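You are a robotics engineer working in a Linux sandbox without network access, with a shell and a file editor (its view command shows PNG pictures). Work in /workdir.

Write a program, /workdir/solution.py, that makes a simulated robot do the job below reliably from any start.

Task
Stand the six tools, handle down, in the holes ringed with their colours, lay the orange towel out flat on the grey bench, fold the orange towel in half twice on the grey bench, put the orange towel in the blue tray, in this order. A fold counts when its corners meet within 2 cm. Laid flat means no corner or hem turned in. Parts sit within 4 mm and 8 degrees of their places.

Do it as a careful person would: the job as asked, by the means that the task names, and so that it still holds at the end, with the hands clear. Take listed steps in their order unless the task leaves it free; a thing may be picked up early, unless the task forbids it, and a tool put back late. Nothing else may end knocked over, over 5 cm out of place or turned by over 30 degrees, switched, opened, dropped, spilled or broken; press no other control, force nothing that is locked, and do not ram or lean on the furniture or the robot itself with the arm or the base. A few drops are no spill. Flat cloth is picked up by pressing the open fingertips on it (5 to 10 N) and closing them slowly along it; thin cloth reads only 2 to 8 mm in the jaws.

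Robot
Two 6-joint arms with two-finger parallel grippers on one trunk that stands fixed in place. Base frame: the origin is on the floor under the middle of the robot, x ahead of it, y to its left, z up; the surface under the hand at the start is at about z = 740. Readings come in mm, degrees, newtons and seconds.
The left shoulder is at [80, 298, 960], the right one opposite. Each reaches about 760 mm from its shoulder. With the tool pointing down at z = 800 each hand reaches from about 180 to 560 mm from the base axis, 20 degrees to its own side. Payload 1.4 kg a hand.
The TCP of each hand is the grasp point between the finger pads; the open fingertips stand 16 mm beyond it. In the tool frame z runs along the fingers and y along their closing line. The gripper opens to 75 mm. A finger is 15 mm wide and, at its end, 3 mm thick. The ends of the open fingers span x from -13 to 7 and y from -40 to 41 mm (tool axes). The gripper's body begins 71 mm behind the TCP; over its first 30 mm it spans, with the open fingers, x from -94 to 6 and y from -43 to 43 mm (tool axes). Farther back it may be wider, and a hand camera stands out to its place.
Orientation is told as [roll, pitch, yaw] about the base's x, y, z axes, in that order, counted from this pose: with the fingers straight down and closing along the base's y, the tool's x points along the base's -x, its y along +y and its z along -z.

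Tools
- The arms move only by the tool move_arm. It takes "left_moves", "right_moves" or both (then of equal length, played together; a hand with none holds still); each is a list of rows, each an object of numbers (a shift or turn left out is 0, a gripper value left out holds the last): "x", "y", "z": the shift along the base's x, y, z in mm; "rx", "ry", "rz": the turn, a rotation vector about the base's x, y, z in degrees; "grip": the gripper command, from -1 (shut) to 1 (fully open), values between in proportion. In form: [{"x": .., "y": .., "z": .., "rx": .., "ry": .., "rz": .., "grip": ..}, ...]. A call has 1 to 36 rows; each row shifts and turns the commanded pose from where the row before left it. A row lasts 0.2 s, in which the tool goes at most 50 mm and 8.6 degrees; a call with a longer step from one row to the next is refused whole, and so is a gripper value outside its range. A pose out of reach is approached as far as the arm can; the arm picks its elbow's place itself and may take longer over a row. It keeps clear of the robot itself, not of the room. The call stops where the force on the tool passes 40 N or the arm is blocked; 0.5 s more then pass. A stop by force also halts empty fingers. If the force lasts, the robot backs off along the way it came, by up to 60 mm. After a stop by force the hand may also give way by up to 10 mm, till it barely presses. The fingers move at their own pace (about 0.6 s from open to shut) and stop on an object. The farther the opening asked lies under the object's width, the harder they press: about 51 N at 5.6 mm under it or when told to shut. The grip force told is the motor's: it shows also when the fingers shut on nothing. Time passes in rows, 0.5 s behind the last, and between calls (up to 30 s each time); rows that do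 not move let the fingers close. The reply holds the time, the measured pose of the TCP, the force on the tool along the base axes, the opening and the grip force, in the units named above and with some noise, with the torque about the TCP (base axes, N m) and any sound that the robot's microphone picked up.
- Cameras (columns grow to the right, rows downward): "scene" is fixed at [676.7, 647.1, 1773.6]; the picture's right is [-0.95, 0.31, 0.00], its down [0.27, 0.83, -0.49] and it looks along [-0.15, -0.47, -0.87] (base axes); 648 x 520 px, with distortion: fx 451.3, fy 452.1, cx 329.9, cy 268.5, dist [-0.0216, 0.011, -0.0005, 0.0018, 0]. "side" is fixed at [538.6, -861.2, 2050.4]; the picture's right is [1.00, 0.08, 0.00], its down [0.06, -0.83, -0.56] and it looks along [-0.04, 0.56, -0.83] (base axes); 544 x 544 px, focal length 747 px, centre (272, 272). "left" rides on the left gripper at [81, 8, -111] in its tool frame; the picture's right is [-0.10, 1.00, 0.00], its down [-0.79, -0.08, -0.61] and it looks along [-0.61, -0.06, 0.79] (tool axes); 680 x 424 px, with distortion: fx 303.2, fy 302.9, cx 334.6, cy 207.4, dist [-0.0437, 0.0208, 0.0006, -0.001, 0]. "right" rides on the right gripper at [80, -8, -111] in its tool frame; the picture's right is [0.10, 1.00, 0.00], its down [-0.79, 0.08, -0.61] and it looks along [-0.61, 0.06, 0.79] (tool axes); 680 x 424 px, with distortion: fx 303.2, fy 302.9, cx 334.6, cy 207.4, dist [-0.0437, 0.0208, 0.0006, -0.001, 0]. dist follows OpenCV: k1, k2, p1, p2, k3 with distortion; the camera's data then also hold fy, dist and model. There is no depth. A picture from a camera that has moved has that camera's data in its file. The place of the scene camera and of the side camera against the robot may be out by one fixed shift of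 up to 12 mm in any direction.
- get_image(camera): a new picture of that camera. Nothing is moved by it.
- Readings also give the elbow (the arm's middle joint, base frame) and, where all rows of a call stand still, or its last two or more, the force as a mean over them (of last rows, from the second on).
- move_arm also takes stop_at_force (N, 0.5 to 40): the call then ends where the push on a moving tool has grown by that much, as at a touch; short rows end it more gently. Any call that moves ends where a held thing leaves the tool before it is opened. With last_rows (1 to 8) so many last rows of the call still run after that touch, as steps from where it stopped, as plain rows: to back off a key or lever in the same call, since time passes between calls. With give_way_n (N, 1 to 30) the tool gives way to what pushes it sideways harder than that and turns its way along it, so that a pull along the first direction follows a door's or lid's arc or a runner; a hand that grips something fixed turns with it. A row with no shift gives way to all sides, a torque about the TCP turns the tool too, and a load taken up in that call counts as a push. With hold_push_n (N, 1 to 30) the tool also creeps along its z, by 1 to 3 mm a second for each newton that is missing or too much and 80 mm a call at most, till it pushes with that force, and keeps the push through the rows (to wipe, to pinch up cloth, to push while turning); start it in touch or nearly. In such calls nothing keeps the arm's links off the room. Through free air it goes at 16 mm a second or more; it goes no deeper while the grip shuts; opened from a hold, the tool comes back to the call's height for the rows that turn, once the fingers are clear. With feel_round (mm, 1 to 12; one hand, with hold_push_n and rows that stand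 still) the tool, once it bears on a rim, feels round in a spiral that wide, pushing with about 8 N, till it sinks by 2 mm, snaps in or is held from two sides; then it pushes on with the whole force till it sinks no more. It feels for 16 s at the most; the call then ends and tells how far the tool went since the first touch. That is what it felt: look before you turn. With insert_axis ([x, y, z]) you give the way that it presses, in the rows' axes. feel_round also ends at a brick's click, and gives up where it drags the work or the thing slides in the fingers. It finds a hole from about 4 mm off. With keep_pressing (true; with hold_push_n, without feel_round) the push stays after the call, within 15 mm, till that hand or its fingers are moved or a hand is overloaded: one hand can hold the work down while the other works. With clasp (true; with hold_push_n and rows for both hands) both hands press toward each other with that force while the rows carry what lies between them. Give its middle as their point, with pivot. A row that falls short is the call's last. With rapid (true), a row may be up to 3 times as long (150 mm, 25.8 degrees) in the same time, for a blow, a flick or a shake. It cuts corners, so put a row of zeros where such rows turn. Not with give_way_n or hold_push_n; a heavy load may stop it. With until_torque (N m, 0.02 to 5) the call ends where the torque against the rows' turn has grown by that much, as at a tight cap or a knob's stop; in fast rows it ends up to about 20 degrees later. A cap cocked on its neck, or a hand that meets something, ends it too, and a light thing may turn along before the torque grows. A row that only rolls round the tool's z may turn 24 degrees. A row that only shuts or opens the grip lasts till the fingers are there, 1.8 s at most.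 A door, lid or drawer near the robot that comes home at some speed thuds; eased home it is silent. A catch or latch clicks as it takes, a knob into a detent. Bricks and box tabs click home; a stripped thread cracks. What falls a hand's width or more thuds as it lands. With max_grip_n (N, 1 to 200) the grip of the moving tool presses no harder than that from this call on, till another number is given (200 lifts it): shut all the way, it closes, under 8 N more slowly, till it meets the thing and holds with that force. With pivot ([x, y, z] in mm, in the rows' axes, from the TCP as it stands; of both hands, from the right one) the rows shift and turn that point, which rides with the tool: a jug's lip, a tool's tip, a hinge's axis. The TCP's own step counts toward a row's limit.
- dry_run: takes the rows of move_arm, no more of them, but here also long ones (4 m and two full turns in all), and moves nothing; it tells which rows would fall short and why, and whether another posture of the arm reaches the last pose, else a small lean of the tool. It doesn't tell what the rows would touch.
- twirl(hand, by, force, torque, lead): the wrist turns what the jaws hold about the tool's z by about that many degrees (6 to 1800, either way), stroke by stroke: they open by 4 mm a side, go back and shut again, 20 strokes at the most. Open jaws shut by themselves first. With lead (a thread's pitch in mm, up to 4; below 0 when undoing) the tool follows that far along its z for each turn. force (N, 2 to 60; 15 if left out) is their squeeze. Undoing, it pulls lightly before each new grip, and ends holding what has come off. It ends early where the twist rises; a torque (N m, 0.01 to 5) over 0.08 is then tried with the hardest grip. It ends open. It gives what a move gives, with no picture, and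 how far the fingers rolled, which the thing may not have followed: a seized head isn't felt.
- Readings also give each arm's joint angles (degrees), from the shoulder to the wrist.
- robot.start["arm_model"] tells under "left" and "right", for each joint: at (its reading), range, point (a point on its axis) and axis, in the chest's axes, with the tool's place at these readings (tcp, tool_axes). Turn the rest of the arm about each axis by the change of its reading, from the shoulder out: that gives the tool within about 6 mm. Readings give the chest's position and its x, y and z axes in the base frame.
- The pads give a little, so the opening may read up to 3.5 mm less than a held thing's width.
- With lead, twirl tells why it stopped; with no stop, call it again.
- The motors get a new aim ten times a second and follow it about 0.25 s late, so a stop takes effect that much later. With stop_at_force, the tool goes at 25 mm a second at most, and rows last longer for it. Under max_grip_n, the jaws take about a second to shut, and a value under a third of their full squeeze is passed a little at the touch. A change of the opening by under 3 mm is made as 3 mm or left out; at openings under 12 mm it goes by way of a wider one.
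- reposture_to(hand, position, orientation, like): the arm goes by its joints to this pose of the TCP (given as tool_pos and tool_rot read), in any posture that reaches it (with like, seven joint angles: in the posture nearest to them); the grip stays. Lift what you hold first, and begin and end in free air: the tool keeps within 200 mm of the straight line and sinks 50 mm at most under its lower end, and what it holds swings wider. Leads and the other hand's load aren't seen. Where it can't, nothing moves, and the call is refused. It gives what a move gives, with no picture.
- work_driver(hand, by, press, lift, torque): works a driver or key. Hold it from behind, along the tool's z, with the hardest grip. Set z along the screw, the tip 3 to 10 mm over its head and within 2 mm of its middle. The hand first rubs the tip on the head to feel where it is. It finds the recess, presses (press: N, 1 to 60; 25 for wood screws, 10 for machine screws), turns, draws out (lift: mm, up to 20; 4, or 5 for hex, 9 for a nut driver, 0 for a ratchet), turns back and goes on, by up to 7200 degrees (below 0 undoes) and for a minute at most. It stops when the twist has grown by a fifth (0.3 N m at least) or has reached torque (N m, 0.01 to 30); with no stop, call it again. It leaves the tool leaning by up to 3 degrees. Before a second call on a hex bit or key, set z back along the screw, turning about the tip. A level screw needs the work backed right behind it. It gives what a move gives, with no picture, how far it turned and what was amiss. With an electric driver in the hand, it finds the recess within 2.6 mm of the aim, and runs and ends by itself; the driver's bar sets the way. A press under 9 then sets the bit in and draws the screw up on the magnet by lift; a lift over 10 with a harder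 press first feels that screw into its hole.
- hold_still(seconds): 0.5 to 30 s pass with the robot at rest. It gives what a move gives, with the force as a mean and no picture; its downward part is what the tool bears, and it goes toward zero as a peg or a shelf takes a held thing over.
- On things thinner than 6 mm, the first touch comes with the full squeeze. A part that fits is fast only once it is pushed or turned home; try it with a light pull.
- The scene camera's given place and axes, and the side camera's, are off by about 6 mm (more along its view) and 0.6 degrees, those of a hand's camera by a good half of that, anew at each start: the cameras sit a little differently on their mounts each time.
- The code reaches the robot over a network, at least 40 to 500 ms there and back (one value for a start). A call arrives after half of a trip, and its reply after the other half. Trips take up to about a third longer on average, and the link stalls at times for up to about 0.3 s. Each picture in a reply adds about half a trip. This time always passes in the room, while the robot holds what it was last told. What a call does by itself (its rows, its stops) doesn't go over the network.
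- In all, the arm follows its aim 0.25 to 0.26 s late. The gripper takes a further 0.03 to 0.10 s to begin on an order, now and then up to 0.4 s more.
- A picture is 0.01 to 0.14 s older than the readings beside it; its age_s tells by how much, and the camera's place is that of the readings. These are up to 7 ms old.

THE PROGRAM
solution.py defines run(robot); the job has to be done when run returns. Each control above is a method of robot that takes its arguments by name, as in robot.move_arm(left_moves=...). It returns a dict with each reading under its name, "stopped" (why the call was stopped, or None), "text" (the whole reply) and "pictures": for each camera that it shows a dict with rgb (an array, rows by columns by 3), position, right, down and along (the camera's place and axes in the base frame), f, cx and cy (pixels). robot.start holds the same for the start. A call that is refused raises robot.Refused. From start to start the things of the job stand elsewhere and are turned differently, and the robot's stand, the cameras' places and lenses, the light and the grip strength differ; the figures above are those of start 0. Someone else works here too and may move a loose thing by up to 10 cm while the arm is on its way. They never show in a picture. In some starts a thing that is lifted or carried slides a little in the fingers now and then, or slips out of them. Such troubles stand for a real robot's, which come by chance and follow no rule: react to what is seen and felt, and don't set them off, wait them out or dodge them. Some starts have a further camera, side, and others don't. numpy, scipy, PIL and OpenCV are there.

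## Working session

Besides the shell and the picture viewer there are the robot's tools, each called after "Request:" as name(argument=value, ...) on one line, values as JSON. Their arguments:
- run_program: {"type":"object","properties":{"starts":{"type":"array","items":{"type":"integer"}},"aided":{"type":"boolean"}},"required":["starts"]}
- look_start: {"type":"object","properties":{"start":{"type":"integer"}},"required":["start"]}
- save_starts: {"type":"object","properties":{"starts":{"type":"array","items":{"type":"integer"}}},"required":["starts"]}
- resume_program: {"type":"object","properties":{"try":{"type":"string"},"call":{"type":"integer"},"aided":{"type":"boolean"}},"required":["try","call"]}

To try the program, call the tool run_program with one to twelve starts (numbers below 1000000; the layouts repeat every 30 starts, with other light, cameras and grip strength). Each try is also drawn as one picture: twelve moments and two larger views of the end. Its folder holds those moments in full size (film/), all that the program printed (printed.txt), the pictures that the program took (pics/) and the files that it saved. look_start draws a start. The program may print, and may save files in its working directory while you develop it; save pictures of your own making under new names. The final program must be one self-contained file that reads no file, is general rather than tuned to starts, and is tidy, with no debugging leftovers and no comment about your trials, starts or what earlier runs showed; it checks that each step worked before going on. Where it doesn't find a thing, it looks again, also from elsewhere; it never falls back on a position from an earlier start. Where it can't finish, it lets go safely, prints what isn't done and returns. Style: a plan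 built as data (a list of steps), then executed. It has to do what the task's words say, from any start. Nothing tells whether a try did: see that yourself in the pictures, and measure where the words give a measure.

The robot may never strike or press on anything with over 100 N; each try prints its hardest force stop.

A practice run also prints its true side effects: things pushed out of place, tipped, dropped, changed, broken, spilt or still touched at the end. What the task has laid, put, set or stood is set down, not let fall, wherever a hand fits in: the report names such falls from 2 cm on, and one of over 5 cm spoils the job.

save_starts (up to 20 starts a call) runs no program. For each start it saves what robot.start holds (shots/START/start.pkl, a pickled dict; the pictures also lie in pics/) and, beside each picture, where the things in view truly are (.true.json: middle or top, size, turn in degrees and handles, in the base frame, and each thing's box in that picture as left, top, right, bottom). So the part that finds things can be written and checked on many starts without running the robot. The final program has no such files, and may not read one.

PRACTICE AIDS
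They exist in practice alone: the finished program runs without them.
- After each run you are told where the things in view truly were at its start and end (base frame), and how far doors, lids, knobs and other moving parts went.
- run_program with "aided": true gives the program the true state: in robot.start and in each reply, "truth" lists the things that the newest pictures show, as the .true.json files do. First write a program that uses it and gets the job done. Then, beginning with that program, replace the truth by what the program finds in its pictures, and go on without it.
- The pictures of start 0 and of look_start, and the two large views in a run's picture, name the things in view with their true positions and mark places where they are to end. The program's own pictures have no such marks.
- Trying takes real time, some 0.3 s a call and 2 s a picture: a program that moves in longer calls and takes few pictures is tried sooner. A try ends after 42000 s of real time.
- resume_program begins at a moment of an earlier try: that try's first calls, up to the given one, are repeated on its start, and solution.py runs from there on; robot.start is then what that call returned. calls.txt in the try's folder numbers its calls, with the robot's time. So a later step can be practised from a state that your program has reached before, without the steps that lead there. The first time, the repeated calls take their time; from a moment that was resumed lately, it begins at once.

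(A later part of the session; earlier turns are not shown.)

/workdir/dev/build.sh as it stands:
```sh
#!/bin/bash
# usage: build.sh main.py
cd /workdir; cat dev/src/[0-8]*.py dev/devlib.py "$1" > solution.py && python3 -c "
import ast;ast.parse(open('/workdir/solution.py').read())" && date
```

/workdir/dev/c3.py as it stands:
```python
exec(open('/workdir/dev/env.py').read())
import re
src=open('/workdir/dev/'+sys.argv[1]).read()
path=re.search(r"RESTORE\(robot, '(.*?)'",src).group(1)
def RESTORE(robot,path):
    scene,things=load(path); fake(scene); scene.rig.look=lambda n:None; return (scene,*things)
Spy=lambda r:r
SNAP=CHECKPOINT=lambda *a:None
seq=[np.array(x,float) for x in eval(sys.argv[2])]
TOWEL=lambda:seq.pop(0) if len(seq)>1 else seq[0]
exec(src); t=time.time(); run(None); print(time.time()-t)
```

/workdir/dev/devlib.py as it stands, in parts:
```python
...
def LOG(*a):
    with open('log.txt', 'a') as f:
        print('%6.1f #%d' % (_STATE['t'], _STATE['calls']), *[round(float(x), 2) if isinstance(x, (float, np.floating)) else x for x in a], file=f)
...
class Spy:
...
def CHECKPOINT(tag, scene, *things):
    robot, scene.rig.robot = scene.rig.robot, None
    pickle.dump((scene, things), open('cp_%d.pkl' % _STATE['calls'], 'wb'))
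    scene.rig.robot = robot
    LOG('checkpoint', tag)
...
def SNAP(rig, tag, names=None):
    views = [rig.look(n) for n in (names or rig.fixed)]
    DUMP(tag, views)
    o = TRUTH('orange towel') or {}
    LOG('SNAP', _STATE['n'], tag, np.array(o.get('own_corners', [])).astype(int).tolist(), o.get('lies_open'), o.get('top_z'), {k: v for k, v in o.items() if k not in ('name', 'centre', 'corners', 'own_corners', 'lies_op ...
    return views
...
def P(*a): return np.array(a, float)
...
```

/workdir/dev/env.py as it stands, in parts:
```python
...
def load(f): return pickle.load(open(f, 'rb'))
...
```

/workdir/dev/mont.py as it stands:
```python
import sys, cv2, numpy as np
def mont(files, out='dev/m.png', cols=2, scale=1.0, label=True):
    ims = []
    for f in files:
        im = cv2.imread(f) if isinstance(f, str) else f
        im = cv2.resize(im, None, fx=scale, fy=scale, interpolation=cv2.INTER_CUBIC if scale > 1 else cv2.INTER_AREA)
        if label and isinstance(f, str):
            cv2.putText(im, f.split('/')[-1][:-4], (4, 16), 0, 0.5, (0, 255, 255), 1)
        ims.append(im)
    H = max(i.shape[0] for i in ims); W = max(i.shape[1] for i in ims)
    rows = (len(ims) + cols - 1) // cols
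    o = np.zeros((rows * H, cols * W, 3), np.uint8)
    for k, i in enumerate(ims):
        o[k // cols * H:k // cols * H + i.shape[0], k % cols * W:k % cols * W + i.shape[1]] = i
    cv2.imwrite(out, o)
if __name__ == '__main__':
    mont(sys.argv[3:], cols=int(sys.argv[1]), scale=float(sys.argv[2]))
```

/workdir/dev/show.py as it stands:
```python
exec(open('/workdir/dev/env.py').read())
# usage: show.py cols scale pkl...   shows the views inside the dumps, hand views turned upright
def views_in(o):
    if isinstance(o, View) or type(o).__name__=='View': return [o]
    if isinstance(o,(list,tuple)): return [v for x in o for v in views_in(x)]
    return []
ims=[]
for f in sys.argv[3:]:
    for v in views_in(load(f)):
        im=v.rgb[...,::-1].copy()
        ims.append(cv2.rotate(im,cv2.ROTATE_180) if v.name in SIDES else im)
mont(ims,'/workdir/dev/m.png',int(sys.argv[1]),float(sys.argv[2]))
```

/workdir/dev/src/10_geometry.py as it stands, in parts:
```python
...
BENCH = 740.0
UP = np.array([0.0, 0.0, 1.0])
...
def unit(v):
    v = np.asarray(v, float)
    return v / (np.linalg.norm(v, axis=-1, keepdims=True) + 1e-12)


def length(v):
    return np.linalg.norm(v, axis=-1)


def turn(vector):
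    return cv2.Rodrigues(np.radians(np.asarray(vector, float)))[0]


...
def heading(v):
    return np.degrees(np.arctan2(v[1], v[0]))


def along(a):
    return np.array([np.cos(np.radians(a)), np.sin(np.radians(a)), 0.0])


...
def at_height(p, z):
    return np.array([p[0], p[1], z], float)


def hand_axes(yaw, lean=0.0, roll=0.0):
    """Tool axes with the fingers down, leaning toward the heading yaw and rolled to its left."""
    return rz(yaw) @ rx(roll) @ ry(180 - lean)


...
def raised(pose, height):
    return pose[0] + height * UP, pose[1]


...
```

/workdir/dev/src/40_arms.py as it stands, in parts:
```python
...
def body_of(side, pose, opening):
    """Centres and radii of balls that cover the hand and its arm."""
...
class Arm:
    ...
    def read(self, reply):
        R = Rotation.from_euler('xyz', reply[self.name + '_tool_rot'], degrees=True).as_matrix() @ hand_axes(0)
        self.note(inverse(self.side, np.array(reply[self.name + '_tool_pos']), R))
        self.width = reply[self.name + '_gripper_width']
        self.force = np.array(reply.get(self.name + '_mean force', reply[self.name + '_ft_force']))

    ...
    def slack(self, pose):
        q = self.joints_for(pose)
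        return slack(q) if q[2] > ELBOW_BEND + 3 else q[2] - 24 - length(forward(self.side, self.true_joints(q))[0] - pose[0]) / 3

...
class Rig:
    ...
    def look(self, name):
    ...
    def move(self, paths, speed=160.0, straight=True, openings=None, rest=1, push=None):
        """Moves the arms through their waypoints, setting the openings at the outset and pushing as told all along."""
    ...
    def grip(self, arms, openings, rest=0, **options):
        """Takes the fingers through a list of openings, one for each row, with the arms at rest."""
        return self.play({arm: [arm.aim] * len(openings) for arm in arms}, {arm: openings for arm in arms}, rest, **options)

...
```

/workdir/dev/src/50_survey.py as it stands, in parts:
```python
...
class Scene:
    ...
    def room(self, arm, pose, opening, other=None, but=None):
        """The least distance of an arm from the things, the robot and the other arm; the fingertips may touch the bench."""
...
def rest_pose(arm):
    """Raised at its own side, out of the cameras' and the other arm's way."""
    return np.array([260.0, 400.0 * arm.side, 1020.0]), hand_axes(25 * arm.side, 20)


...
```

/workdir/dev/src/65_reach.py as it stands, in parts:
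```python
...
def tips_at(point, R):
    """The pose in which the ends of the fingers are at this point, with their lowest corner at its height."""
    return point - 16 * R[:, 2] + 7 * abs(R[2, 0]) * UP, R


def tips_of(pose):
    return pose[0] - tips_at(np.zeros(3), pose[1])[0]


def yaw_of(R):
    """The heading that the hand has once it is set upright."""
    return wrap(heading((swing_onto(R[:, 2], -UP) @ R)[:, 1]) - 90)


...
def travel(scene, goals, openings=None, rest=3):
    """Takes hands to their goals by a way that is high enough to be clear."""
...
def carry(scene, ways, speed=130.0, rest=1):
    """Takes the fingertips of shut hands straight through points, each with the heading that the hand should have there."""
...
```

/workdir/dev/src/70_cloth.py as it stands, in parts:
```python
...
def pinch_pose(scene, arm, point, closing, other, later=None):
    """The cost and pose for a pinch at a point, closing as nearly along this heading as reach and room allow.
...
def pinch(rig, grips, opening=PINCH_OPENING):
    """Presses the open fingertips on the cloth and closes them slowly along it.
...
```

View /workdir/dev/m.png

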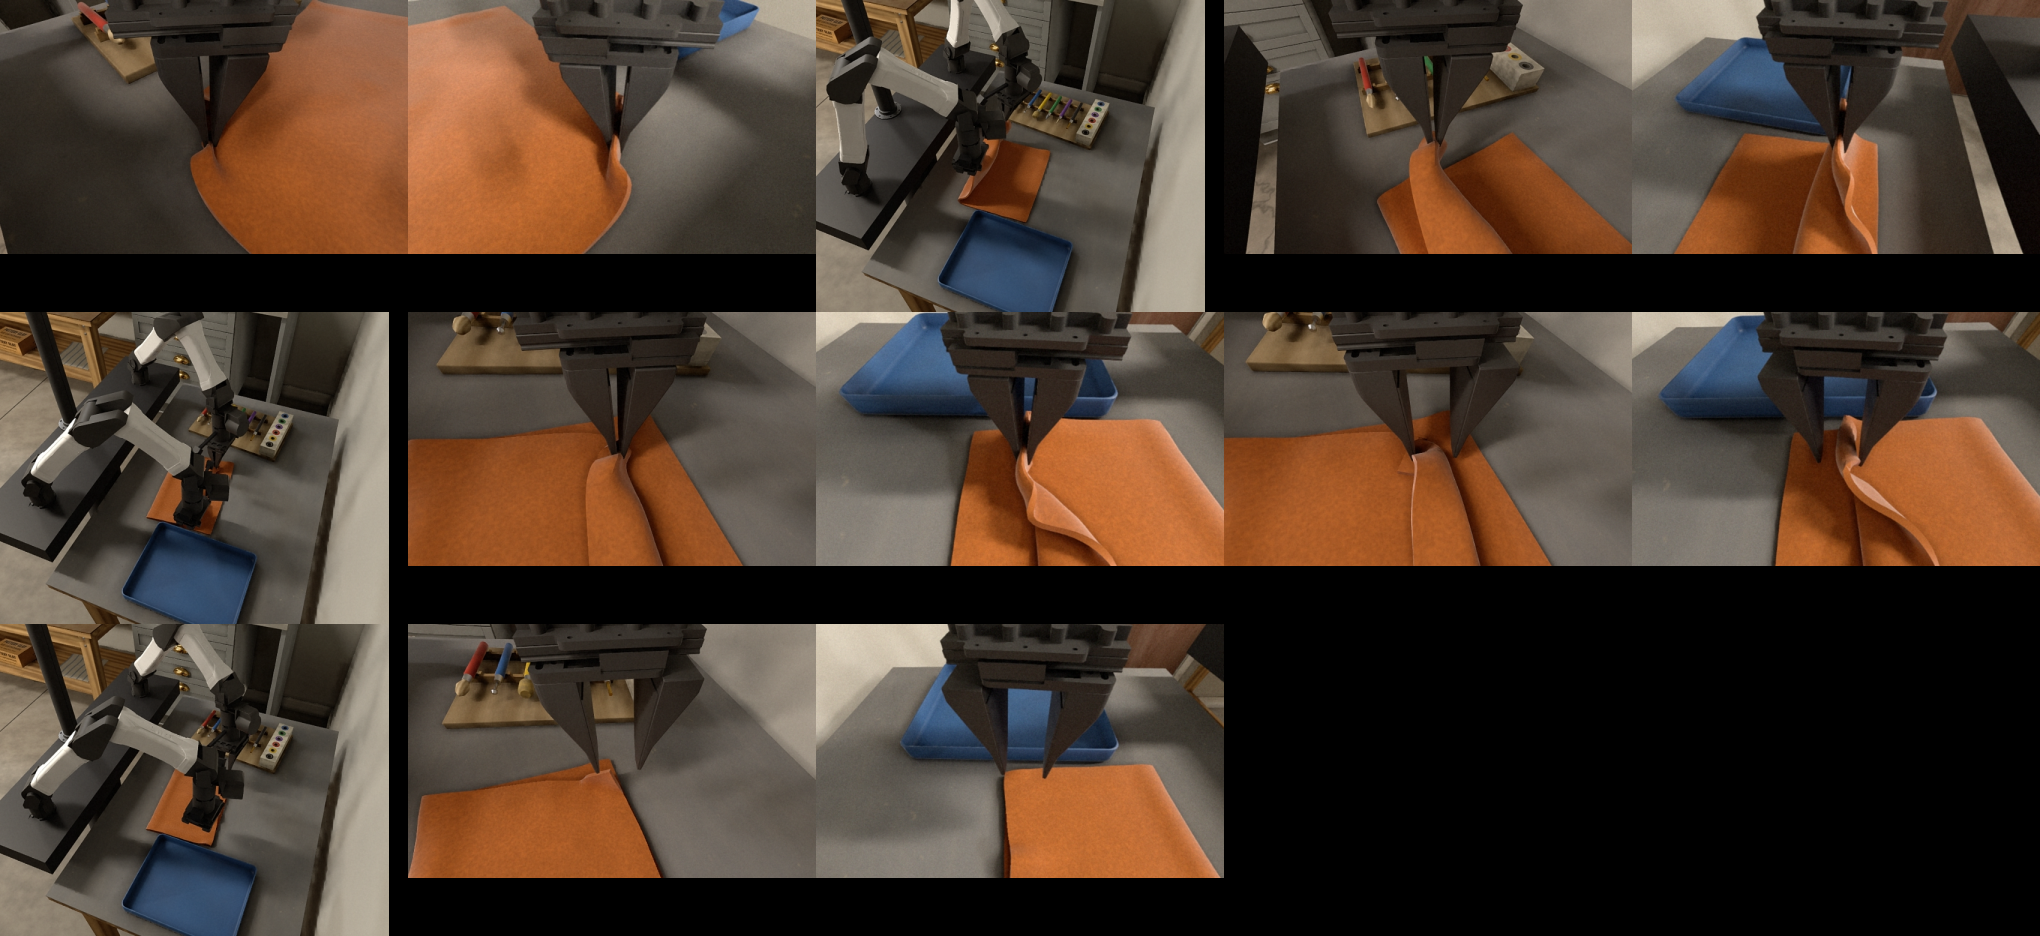

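```bash
cd /workdir; cat > dev/t4.py <<'E'

def off(scene, arms, opening=35, shift=0):
    scene.rig.grip(arms, [opening], rest=1)
    carry(scene, {a: [(tips_of(a.pose) + [shift, 0, 70], yaw_of(a.pose[1]))] for a in arms}, rest=2)
def run(robot):
    robot = Spy(robot)
    scene, = RESTORE(robot, '/workdir/runs/024_start6/cp_123.pkl'); rig = scene.rig; L, R = rig.left, rig.right
    travel(scene, {L: tips_at(P(470, 95, 800), hand_axes(20, 10)), R: rest_pose(R)})
    SNAP(rig, 'corner', ['left', 'scene'])
    travel(scene, {L: rest_pose(L)})
    for point, shift in ((P(400, -40, 740), 0),):
        cost, pose = pinch_pose(scene, R, point, 90, None)
        travel(scene, {R: raised(pose, 50)}, openings={R: 74})
        pinch(rig, {R: (pose, np.zeros(3))}, 74)
        SNAP(rig, 'shut', ['right'])
        rig.move({R: [raised(pose, 60)]}, speed=80, rest=3)
        SNAP(rig, 'up', ['right', 'scene'])
        LOG(R.width)
        carry(scene, {R: [(point + 200 * UP, 0)]}, rest=5)
        SNAP(rig, 'up', ['right', 'scene', 'side'])
        carry(scene, {R: [(point + [0, 20, 150], 0), (point + [0, 140, 20], 0)]}, speed=80, rest=3)
        SNAP(rig, 'down', ['right'])
        off(scene, [R], 50)
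        SNAP(rig, 'off', ['right', 'scene'])
E
dev/build.sh dev/t4.py
```

```text
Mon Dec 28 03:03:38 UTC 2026
```

Request:
resume_program(try="runs/024_start6", call=123, aided=true)

```text
start 6: the program ran to its end; ended at 235 s after 22 calls; force stops 0; side effects: none; picture: runs/025_start6/film.png
truly, at the start (base frame, mm): tool stand middle [601.0, 297.0, 772.0], turned -96.0 degrees; red mop brush middle [318.0, 330.0, 770.0], turned -6.0 degrees; blue ball stylus middle [361.0, 327.0, 770.0], turned -6.0 degrees; yellow sponge stick middle [403.0, 322.0, 770.0], turned -6.0 degrees; green rubber shaper middle [447.0, 320.0, 770.0], turned -6.0 degrees; purple liner brush middle [489.0, 312.0, 770.0], turned -6.0 degrees; black hole punch middle [532.0, 307.0, 770.0], turned -6.0 degrees; orange towel middle [459.0, 23.0, 762.0], its own corners [[385.0, 69.0, 743.0], [453.0, -39.0, 745.0], [578.0, -75.0, 747.0], [444.0, 84.0, 764.0]], 30% lying open; grey bench top [480.0, 15.0, 740.0], turned -90.0 degrees; blue tray top [511.0, -317.0, 744.0], turned -91.0 degrees; tool board middle [466.0, 312.0, 754.0], turned -96.0 degrees
truly, at the end (base frame, mm): tool stand middle [601.0, 297.0, 772.0], turned -96.0 degrees; red mop brush middle [318.0, 330.0, 770.0], turned -6.0 degrees; blue ball stylus middle [361.0, 327.0, 770.0], turned -6.0 degrees; yellow sponge stick middle [403.0, 322.0, 770.0], turned -6.0 degrees; green rubber shaper middle [447.0, 320.0, 770.0], turned -6.0 degrees; purple liner brush middle [489.0, 312.0, 770.0], turned -6.0 degrees; black hole punch middle [532.0, 307.0, 770.0], turned -6.0 degrees; orange towel middle [410.0, 48.0, 757.0], its own corners [[486.0, 32.0, 743.0], [507.0, -26.0,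 752.0], [503.0, -28.0, 743.0], [485.0, 12.0, 744.0]], 27% lying open; grey bench top [480.0, 15.0, 740.0], turned -90.0 degrees; blue tray top [511.0, -317.0, 744.0], turned -91.0 degrees; tool board middle [466.0, 312.0, 754.0], turned -96.0 degrees; blue tray middle [511.0, -317.0, 755.0], turned -91.0 degrees
```

```bash
cd /workdir; cut -c1-250 runs/025_start6/log.txt | grep -v 'carry\|travel'; python3 dev/show.py 4 0.7 runs/025_start6/d*.pkl
```

```text
 206.9 #126 SNAP 1 corner [[479, 86, 784], [514, -172, 749], [513, -172, 743], [492, 123, 748]] 0.51 784.0 {}
 221.5 #131   shut [-0.5  1.1  1.7] [-1.1 -1.   8.9] 8.4
 221.5 #132 SNAP 2 shut [[478, 83, 772], [502, -161, 749], [501, -162, 743], [486, 111, 747]] 0.43 781.0 {}
 223.7 #135 SNAP 3 up [[488, 65, 759], [501, -139, 750], [501, -140, 743], [493, 88, 747]] 0.36 834.0 {}
 223.7 #135 8.0
 226.7 #139 SNAP 4 up [[477, -38, 825], [457, -113, 836], [477, -91, 823], [471, -53, 782]] 0.11 979.0 {}
 231.4 #141 SNAP 5 down [[486, 32, 743], [505, -20, 761], [499, -22, 746], [484, 13, 743]] 0.23 800.0 {}
 234.6 #145 SNAP 6 off [[486, 32, 743], [507, -26, 752], [503, -28, 743], [485, 12, 744]] 0.27 791.0 {}
```

View /workdir/dev/m.png

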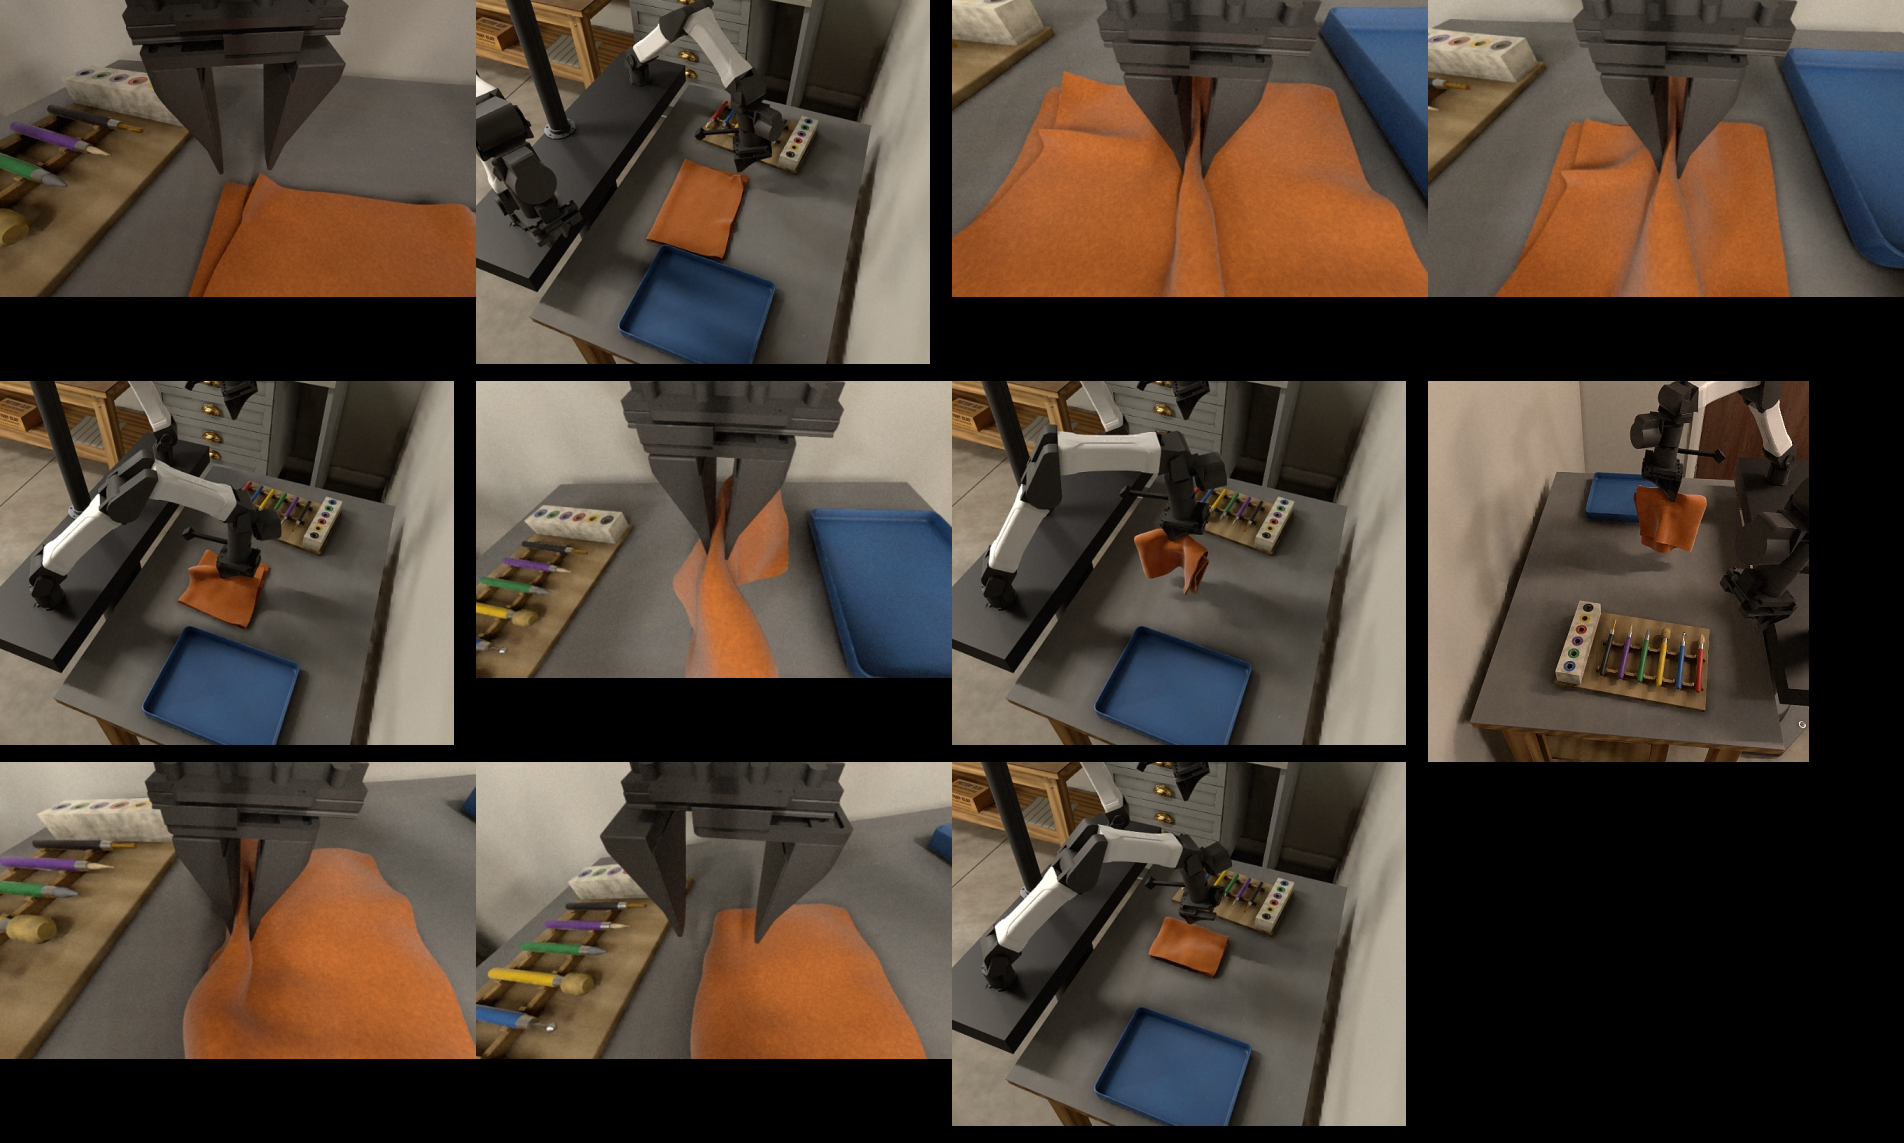

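```bash
cd /workdir; cat > dev/t4.py <<'E'

def off(scene, arms, opening=35, shift=0):
    scene.rig.grip(arms, [opening], rest=1)
    carry(scene, {a: [(tips_of(a.pose) + [shift, 0, 70], yaw_of(a.pose[1]))] for a in arms}, rest=2)
def run(robot):
    robot = Spy(robot)
    scene, = RESTORE(robot, '/workdir/runs/022_start6/cp_98.pkl'); rig = scene.rig; L, R = rig.left, rig.right
    rig.look('scene'); c = TOWEL()
    a, b = at_height((c[0] + c[3]) / 2, BENCH), at_height((c[1] + c[2]) / 2, BENCH)
    u = unit(a - b); y = heading(u)
    grips = {L: (tips_at(a - 45 * u, hand_axes(y)), np.zeros(3)), R: (tips_at(b + 45 * u, hand_axes(y - 180)), np.zeros(3))}
    travel(scene, {a: raised(p, 50) for a, (p, _) in grips.items()}, openings={L: 74, R: 74})
    pinch(rig, grips, 74)
    SNAP(rig, 'shut', ['left', 'right'])
    t = {a: tips_of(a.pose) for a in grips}; w = length(t[L] - t[R]) / 2
    carry(scene, {a: [(at_height(t[a], 945), 90 * a.side), (P(570, a.side * w, 940), 90 * a.side)] for a in grips}, speed=110, rest=4)
    SNAP(rig, 'hang', ['scene', 'side'])
    CHECKPOINT('hang', scene)
    carry(scene, {a: [(P(x, a.side * w, z), 90 * a.side) for x, z in ((550, 915), (450, 865), (340, 765), (305, 754))] for a in grips}, speed=100, rest=2)
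    SNAP(rig, 'down', ['scene', 'left', 'right'])
    off(scene, [L, R], 50, 0)
    travel(scene, {L: rest_pose(L), R: tips_at(P(440, -60, 900), hand_axes(0, 10))})
    SNAP(rig, 'half', ['scene', 'right'])
    CHECKPOINT('half', scene)
E
python3 dev/c3.py t4.py "[[[250,138,743],[265,-150,752],[677,-137,743],[650,157,750]]]"; dev/build.sh dev/t4.py
```

```text
   travel 70 0.0 3.75
  shut [ -8.9   5.1 -10.9] [-0.1 -0.3 -1.8] 4 [ -7.4  -7.7 -11.4] [ 0.5 -0.5 -1.6] 4
   carry {'l': [(92, 0, 6, 123), (90, 0, 7, 174), (90, 8, 11, 165), (90, 16, 13, 152)], 'r': [(-88, 0, 11, 80), (-90, 8, 9, 174), (-90, 8, 11, 161), (-90, 16, 14, 152)]}
   carry {'l': [(90, 8, 9, 143), (90, 0, 10, 142), (90, 0, 8, 144), (90, 15, 13, 83), (90, 15, 10, 44), (90, 15, 7, 37)], 'r': [(-90, 8, 9, 143), (-90, 0, 10, 120), (-90, 0, 9, 95), (-90, 0, 6, 69), (-90, 15, 10, 30), (-90, 15, 8, 27)]}
   carry {'l': [(90, 15, 7, 96)], 'r': [(-90, 15, 8, 73)]}
   travel 70 51.47 69.47
1.639507532119751
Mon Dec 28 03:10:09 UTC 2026
```

Request:
resume_program(try="runs/022_start6", call=98, aided=true)

```text
start 6: the program ran to its end; ended at 208 s after 20 calls; force stops 0; side effects: none; picture: runs/026_start6/film.png
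truly, at the start (base frame, mm): tool stand middle [601.0, 297.0, 772.0], turned -96.0 degrees; red mop brush middle [318.0, 330.0, 770.0], turned -6.0 degrees; blue ball stylus middle [361.0, 327.0, 770.0], turned -6.0 degrees; yellow sponge stick middle [403.0, 322.0, 770.0], turned -6.0 degrees; green rubber shaper middle [447.0, 320.0, 770.0], turned -6.0 degrees; purple liner brush middle [489.0, 312.0, 770.0], turned -6.0 degrees; black hole punch middle [532.0, 307.0, 770.0], turned -6.0 degrees; orange towel middle [459.0, 23.0, 762.0], its own corners [[385.0, 69.0, 743.0], [453.0, -39.0, 745.0], [578.0, -75.0, 747.0], [444.0, 84.0, 764.0]], 30% lying open; grey bench top [480.0, 15.0, 740.0], turned -90.0 degrees; blue tray top [511.0, -317.0, 744.0], turned -91.0 degrees; tool board middle [466.0, 312.0, 754.0], turned -96.0 degrees
truly, at the end (base frame, mm): tool stand middle [601.0, 297.0, 772.0], turned -96.0 degrees; red mop brush middle [318.0, 330.0, 770.0], turned -6.0 degrees; blue ball stylus middle [361.0, 327.0, 770.0], turned -6.0 degrees; yellow sponge stick middle [403.0, 322.0, 770.0], turned -6.0 degrees; green rubber shaper middle [447.0, 320.0, 770.0], turned -6.0 degrees; purple liner brush middle [489.0, 312.0, 770.0], turned -6.0 degrees; black hole punch middle [532.0, 307.0, 770.0], turned -6.0 degrees; orange towel middle [382.0, -9.0, 747.0], its own corners [[482.0, 133.0, 744.0], [459.0, -159.0, 743.0], [474.0, -164.0, 743.0], [492.0, 130.0, 747.0]], 50% lying open; grey bench top [480.0, 15.0, 740.0], turned -90.0 degrees; blue tray top [511.0, -317.0, 744.0], turned -91.0 degrees; blue tray middle [511.0, -317.0, 755.0], turned -91.0 degrees; tool board middle [466.0, 312.0, 754.0], turned -96.0 degrees
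```

```bash
cd /workdir; cut -c1-250 runs/026_start6/log.txt | grep -v 'carry\|travel'; python3 dev/show.py 5 0.6 runs/026_start6/d*.pkl
```

```text
 187.7 #104   shut [ 1.5 -2.3  2.3] [-3.8  1.5  6.6] 6.7 [-1.4  1.4 -0.3] [1.1 0.6 2.2] 6.9
 187.7 #106 SNAP 1 shut [[277, 140, 743], [299, -154, 750], [643, -128, 743], [615, 167, 747]] 0.85 762.0 {}
 193.1 #109 SNAP 2 hang [[569, 136, 766], [551, -139, 768], [565, -146, 769], [587, 132, 767]] 0.1 959.0 {}
 193.1 #109 checkpoint hang
 199.5 #113 SNAP 3 down [[480, 135, 744], [459, -158, 743], [474, -163, 743], [490, 131, 747]] 0.46 774.0 {}
 207.7 #118 SNAP 4 half [[482, 133, 744], [459, -159, 743], [474, -164, 743], [492, 130, 747]] 0.5 766.0 {}
 207.7 #118 checkpoint half
```

View /workdir/dev/m.png

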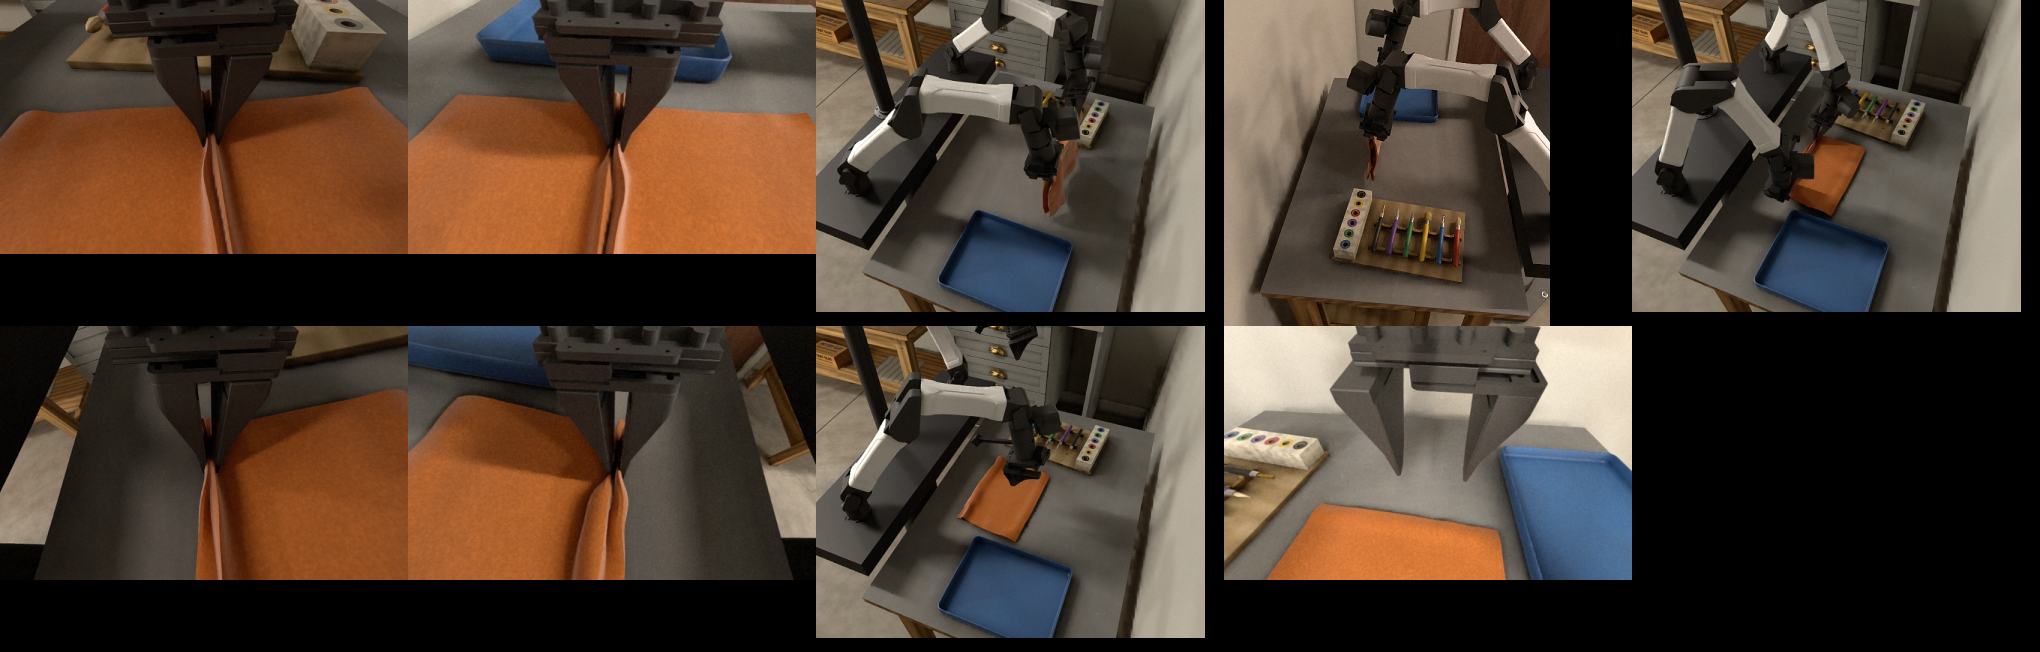

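```bash
cd /workdir; cat > dev/t4.py <<'E'

def off(scene, arms, opening=35, shift=0):
    scene.rig.grip(arms, [opening], rest=1)
    carry(scene, {a: [(tips_of(a.pose) + [shift, 0, 70], yaw_of(a.pose[1]))] for a in arms}, rest=2)
def run(robot):
    robot = Spy(robot)
    scene, = RESTORE(robot, '/workdir/runs/026_start6/cp_118.pkl'); rig = scene.rig; L, R = rig.left, rig.right
    rig.look('scene'); c = TOWEL()
    u = unit((c[0] + c[3] - c[1] - c[2]) * [1, 1, 0]); y = heading(u) - 90
    m = at_height(c.mean(0) - 100 * along(y), BENCH)
    grips = {R: (tips_at(m, hand_axes(y)), np.zeros(3))}
    travel(scene, {a: raised(p, 50) for a, (p, _) in grips.items()}, openings={R: 74})
    pinch(rig, grips, 74)
    SNAP(rig, 'shut', ['right'])
    carry(scene, {R: [(m + 160 * UP, y)]}, speed=110, rest=4)
    SNAP(rig, 'hang', ['scene', 'side'])
    carry(scene, {R: [(P(390, 115, 900), 0)]}, speed=110, rest=4)
    travel(scene, {L: tips_at(P(330, 300, 900), hand_axes(-70, 40))})
    SNAP(rig, 'hang', ['left'])
    CHECKPOINT('hang', scene)
    for yy, z in ((100, 872), (50, 852), (0, 830), (-85, 768), (-105, 758)):
        carry(scene, {R: [(P(390, yy, z), 0)]}, speed=100, rest=1)
        SNAP(rig, 'down', ['left'])
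    off(scene, [R], 50, 0)
    travel(scene, {R: tips_at(P(440, -40, 860), hand_axes(0, 0))})
    SNAP(rig, 'quarter', ['scene', 'right', 'left'])
    CHECKPOINT('quarter', scene)
E
dev/build.sh dev/t4.py
```

```text
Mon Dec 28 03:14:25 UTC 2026
```

Request:
resume_program(try="runs/026_start6", call=118, aided=true)

```text
start 6: the program ran to its end; ended at 242 s after 29 calls; force stops 0; side effects: none; picture: runs/027_start6/film.png
truly, at the start (base frame, mm): tool stand middle [601.0, 297.0, 772.0], turned -96.0 degrees; red mop brush middle [318.0, 330.0, 770.0], turned -6.0 degrees; blue ball stylus middle [361.0, 327.0, 770.0], turned -6.0 degrees; yellow sponge stick middle [403.0, 322.0, 770.0], turned -6.0 degrees; green rubber shaper middle [447.0, 320.0, 770.0], turned -6.0 degrees; purple liner brush middle [489.0, 312.0, 770.0], turned -6.0 degrees; black hole punch middle [532.0, 307.0, 770.0], turned -6.0 degrees; orange towel middle [459.0, 23.0, 762.0], its own corners [[385.0, 69.0, 743.0], [453.0, -39.0, 745.0], [578.0, -75.0, 747.0], [444.0, 84.0, 764.0]], 30% lying open; grey bench top [480.0, 15.0, 740.0], turned -90.0 degrees; blue tray top [511.0, -317.0, 744.0], turned -91.0 degrees; tool board middle [466.0, 312.0, 754.0], turned -96.0 degrees
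truly, at the end (base frame, mm): tool stand middle [601.0, 297.0, 772.0], turned -96.0 degrees; red mop brush middle [318.0, 330.0, 770.0], turned -6.0 degrees; blue ball stylus middle [361.0, 327.0, 770.0], turned -6.0 degrees; yellow sponge stick middle [403.0, 322.0, 770.0], turned -6.0 degrees; green rubber shaper middle [447.0, 320.0, 770.0], turned -6.0 degrees; purple liner brush middle [489.0, 312.0, 770.0], turned -6.0 degrees; black hole punch middle [532.0, 307.0, 770.0], turned -6.0 degrees; orange towel middle [395.0, -54.0, 755.0], its own corners [[476.0, 28.0, 743.0], [408.0, 22.0, 755.0], [503.0, -23.0, 744.0], [491.0, 20.0, 743.0]], 26% lying open; grey bench top [480.0, 15.0, 740.0], turned -90.0 degrees; blue tray top [511.0, -317.0, 744.0], turned -91.0 degrees; tool board middle [466.0, 312.0, 754.0], turned -96.0 degrees; blue tray middle [511.0, -317.0, 755.0], turned -91.0 degrees
```

```bash
cd /workdir; cut -c1-250 runs/027_start6/log.txt | grep -v 'carry\|travel'; python3 dev/show.py 4 0.65 runs/027_start6/d*.pkl
```

```text
 217.3 #124   shut [ 0.6 -1.   2.5] [-2.1 -1.7  6.4] 9.0
 217.3 #125 SNAP 1 shut [[479, 104, 744], [447, -141, 743], [460, -148, 743], [489, 100, 746]] 0.39 780.0 {}
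 220.6 #128 SNAP 2 hang [[442, -1, 768], [401, -37, 763], [454, -41, 774], [459, -2, 779]] 0.12 933.0 {}
 228.1 #131 SNAP 3 hang [[461, 129, 777], [421, 88, 765], [474, 86, 779], [476, 126, 789]] 0.12 937.0 {}
 228.1 #131 checkpoint hang
 229.5 #133 SNAP 4 down [[458, 124, 743], [432, 88, 743], [469, 80, 743], [470, 113, 749]] 0.13 898.0 {}
 231.0 #135 SNAP 5 down [[472, 106, 743], [438, 81, 743], [480, 57, 743], [482, 92, 743]] 0.15 881.0 {}
 232.4 #137 SNAP 6 down [[481, 73, 743], [422, 78, 743], [485, 23, 743], [492, 59, 743]] 0.17 866.0 {}
 234.5 #139 SNAP 7 down [[474, 41, 743], [406, 36, 759], [500, -9, 744], [489, 34, 743]] 0.23 799.0 {}
 235.8 #141 SNAP 8 down [[468, 28, 743], [405, 18, 764], [499, -21, 744], [483, 21, 743]] 0.24 793.0 {}
 241.6 #147 SNAP 9 quarter [[476, 28, 743], [408, 22, 755], [503, -23, 744], [491, 20, 743]] 0.26 782.0 {}
 241.6 #147 checkpoint quarter
```

View /workdir/dev/m.png

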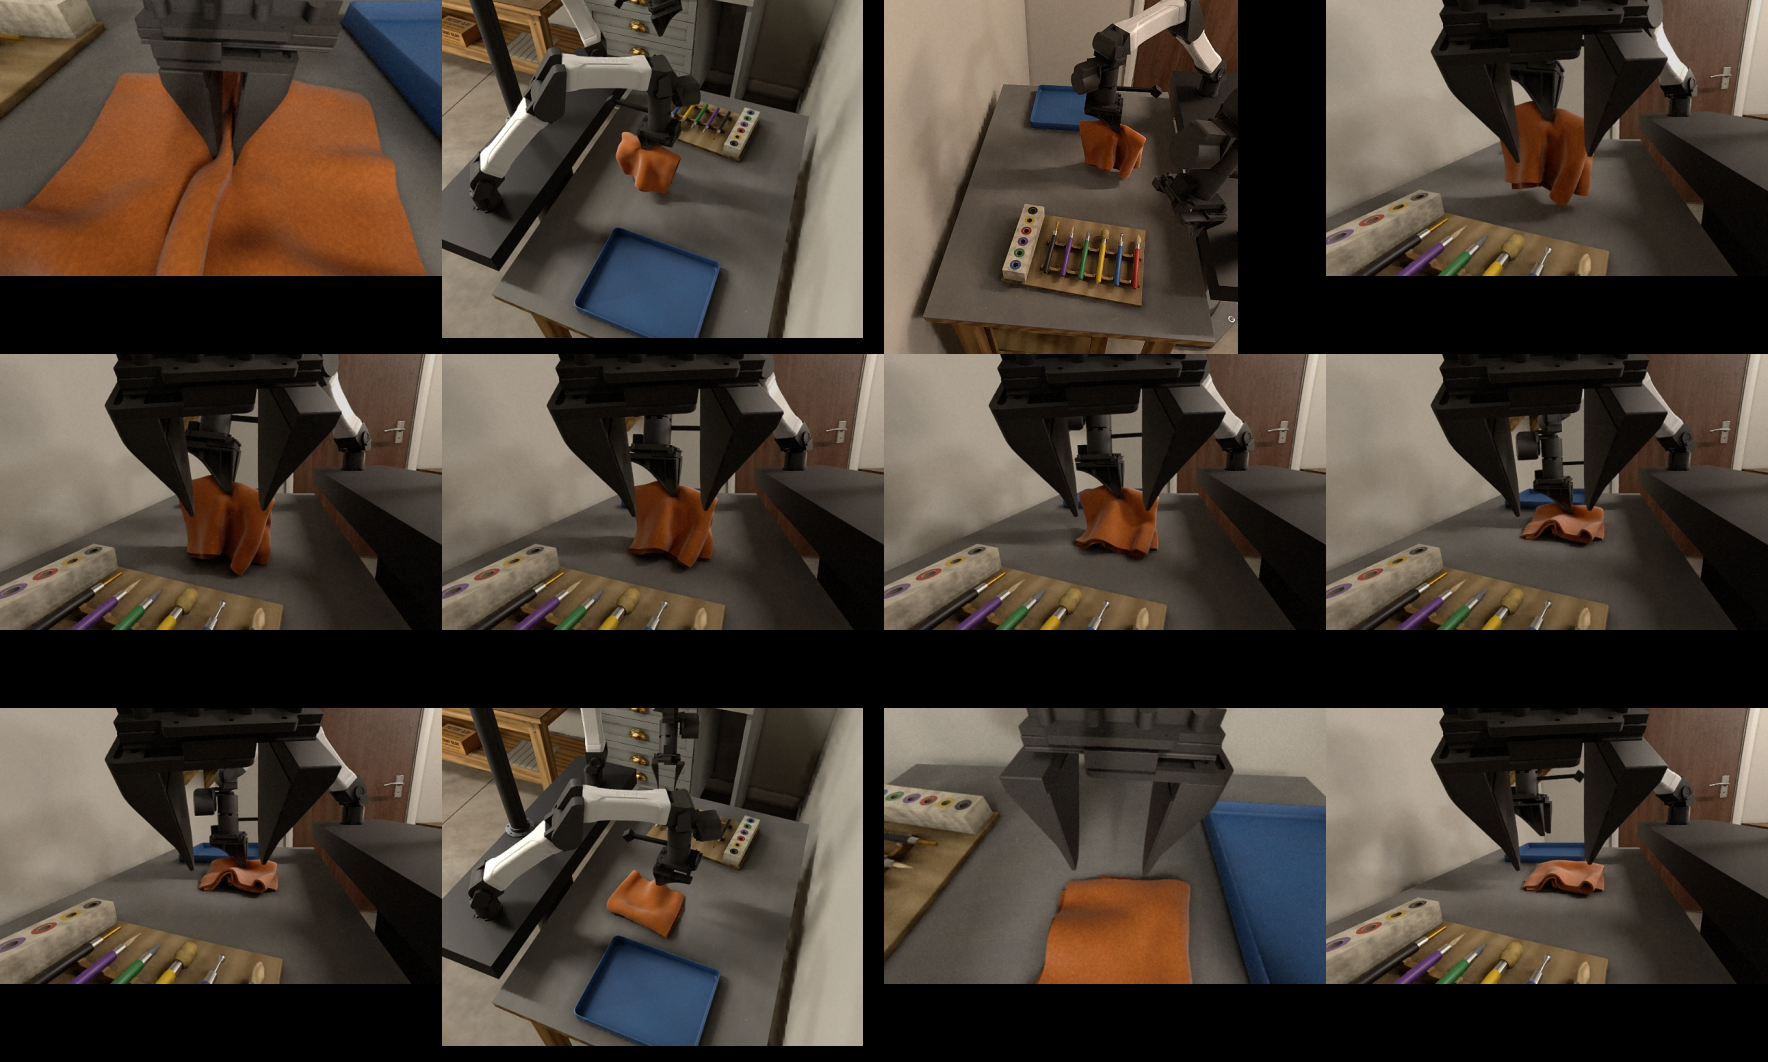

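```bash
cd /workdir; cat > dev/c5.py <<'E'
exec(open('/workdir/dev/env.py').read())
scene,_=load('/workdir/runs/026_start6/cp_118.pkl'); rig=scene.rig; L,R=rig.left,rig.right
def score(near,far,c,h,gap,ln,lf,tilt=0,opening=74,flipn=0,flipf=0):
    T=turn(tilt*along(h))
    pn=tips_at(c-gap/2*along(h),T@hand_axes(h+flipn,ln)); pf=tips_at(c+gap/2*along(h),T@hand_axes(h+flipf,lf))
    return min(near.slack(pn),far.slack(pf)), min(scene.room(near,pn,opening,pf),scene.room(far,pf,opening,pn))
for x in (365,385,405):
  for y in (-60,0):
    for near,far,h in ((R,L,0),(L,R,0),(R,L,10)):
        res=[(min(s-7,r-9),ln,lf,s,r) for ln in range(0,56,5) for lf in range(-15,31,5) for s,r in [score(near,far,P(x,y,740),h,132,ln,lf)]]
        ok=[r for r in res if r[0]>0]
        print(x,y,near.name,h,np.round(max(res)), 'least lean',np.round(min(ok,key=lambda r:abs(r[1])+abs(r[2]))) if ok else None)
print('symmetric')
for x in (330,400,460):
    res=[(min(s-7,r-9),ln,s,r) for ln in range(0,-46,-5) for s,r in [score(R,L,P(x,0,740),90,132,ln,ln,flipn=180)]]
    print(x,np.round(res)[:,1:].tolist())
E
python3 dev/c5.py
```

```text
365 -60 right 0 [-9. 10.  5. -0. -0.] least lean None
365 -60 left 0 [-9. 10.  5. 42. -0.] least lean None
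365 -60 right 10 [-9. 10.  5. 15. -0.] least lean None
365 0 right 0 [-9. 10.  5. 34. -0.] least lean None
365 0 left 0 [-9. 10.  5. 34. -0.] least lean None
365 0 right 10 [-9. 10.  5. 36. -0.] least lean None
385 -60 right 0 [-7. 50. 10.  4.  2.] least lean None
385 -60 left 0 [-3. 50.  5. 39.  6.] least lean None
385 -60 right 10 [-7. 50. 10. 15.  2.] least lean None
385 0 right 0 [-3. 50.  5. 25.  6.] least lean None
385 0 left 0 [-3. 50.  5. 25.  6.] least lean None
385 0 right 10 [-3. 50.  5. 32.  6.] least lean None
405 -60 right 0 [-7. 30. 15.  7.  2.] least lean None
405 -60 left 0 [ 3. 50.  5. 34. 12.] least lean [ 3. 50.  0. 22. 12.]
405 -60 right 10 [-7. 30. 15. 14.  2.] least lean None
405 0 right 0 [ 3. 50.  5. 10. 12.] least lean [ 3. 50.  5. 10. 12.]
405 0 left 0 [ 3. 50.  5. 11. 12.] least lean [ 3. 50.  5. 11. 12.]
405 0 right 10 [ 3. 50.  5. 20. 12.] least lean [ 3. 50.  5. 20. 12.]
symmetric
330 [[0.0, -6.0, 6.0], [-5.0, -4.0, -5.0], [-10.0, -2.0, -3.0], [-15.0, 0.0, 5.0], [-20.0, 2.0, 13.0], [-25.0, 4.0, 9.0], [-30.0, 5.0, 1.0], [-35.0, 6.0, -0.0], [-40.0, 7.0, -2.0], [-45.0, 8.0, -12.0]]
400 [[0.0, -0.0, 6.0], [-5.0, 2.0, -5.0], [-10.0, 4.0, -3.0], [-15.0, 5.0, 5.0], [-20.0, 7.0, 13.0], [-25.0, 8.0, 9.0], [-30.0, 10.0, 3.0], [-35.0, 11.0, 1.0], [-40.0, 11.0, -2.0], [-45.0, 12.0, -12.0]]
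460 [[0.0, 4.0, 6.0], [-5.0, 5.0, -5.0], [-10.0, 7.0, -3.0], [-15.0, 9.0, 5.0], [-20.0, 10.0, 13.0], [-25.0, 11.0, 9.0], [-30.0, 12.0, 2.0], [-35.0, 13.0, 0.0], [-40.0, 14.0, -2.0], [-45.0, 14.0, -12.0]]
```

```bash
cd /workdir; cat > dev/c5.py <<'E'
exec(open('/workdir/dev/env.py').read())
scene,_=load('/workdir/runs/026_start6/cp_118.pkl'); rig=scene.rig; L,R=rig.left,rig.right
def score(near,far,c,h,gap,ln,lf,tilt=0,opening=74,flipn=0,flipf=0,why=False):
    T=turn(tilt*along(h))
    pn=tips_at(c-gap/2*along(h),T@hand_axes(h+flipn,ln)); pf=tips_at(c+gap/2*along(h),T@hand_axes(h+flipf,lf))
    if why:
        (a,ra),(b,rb)=body_of(near.side,pn,opening),body_of(far.side,pf,opening)
        D=cdist(a,b)-ra[:,None]-rb; i,j=np.unravel_index(D.argmin(),D.shape); print('   closest',i,j,D.min().round(),a[i],b[j],'alone',round(scene.room(near,pn,opening)),round(scene.room(far,pf,opening)))
    return min(near.slack(pn),far.slack(pf)), min(scene.room(near,pn,opening,pf),scene.room(far,pf,opening,pn))
for x in (365,385,405):
  for y in (-60,0):
    for near,far,h in ((R,L,0),(L,R,0)):
        res=[(min(s-7,r-9),ln,lf,s,r) for ln in range(0,56,5) for lf in range(-15,31,5) for s,r in [score(near,far,P(x,y,740),h,165,ln,lf)]]
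        ok=[r for r in res if r[0]>0]
        print(x,y,near.name,h,np.round(max(res)), 'least lean',np.round(min(ok,key=lambda r:abs(r[1])+abs(r[2]))) if ok else None)
for ln,lf in ((10,5),(20,10),(30,10),(40,10)): print(ln,lf,score(R,L,P(385,0,740),0,165,ln,lf,why=True))
E
python3 dev/c5.py
```

```text
365 -60 right 0 [-11.   0.  10.   8.  -2.] least lean None
365 -60 left 0 [-9.  5.  5. 39.  0.] least lean None
365 0 right 0 [-9.  5.  5. 27.  0.] least lean None
365 0 left 0 [-9.  5.  5. 27.  0.] least lean None
385 -60 right 0 [-7. 15. 15. 11.  2.] least lean None
385 -60 left 0 [-7. 15. 15. 52.  2.] least lean None
385 0 right 0 [-7. 15. 15. 39.  2.] least lean None
385 0 left 0 [-7. 15. 15. 40.  2.] least lean None
405 -60 right 0 [-3. 50. 25. 27.  6.] least lean None
405 -60 left 0 [-3. 50. 25. 45.  6.] least lean None
405 0 right 0 [-3. 50. 25. 42.  6.] least lean None
405 0 left 0 [-3. 50. 25. 42.  6.] least lean None
   closest 47 352 1.0 [361.    0.  870.3] [359.8   0.  869.7] alone 16 37
10 5 (np.float64(13.326318660314385), np.float64(-4.714995583821885))
   closest 33 342 5.0 [355.9   0.  870.4] [358.7   0.  874.4] alone -7 36
20 10 (np.float64(28.34460835674679), np.float64(-7.0135130942975366))
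   closest 34 351 9.0 [340.4   0.  865.8] [346.9   0.  872.3] alone -24 36
30 10 (np.float64(28.34460835674679), np.float64(-23.638438763306112))
   closest 25 349 26.0 [329.6 -38.  860. ] [349.  -20.  860.4] alone -17 36
40 10 (np.float64(28.34460835674679), np.float64(-17.07334135754732))
```

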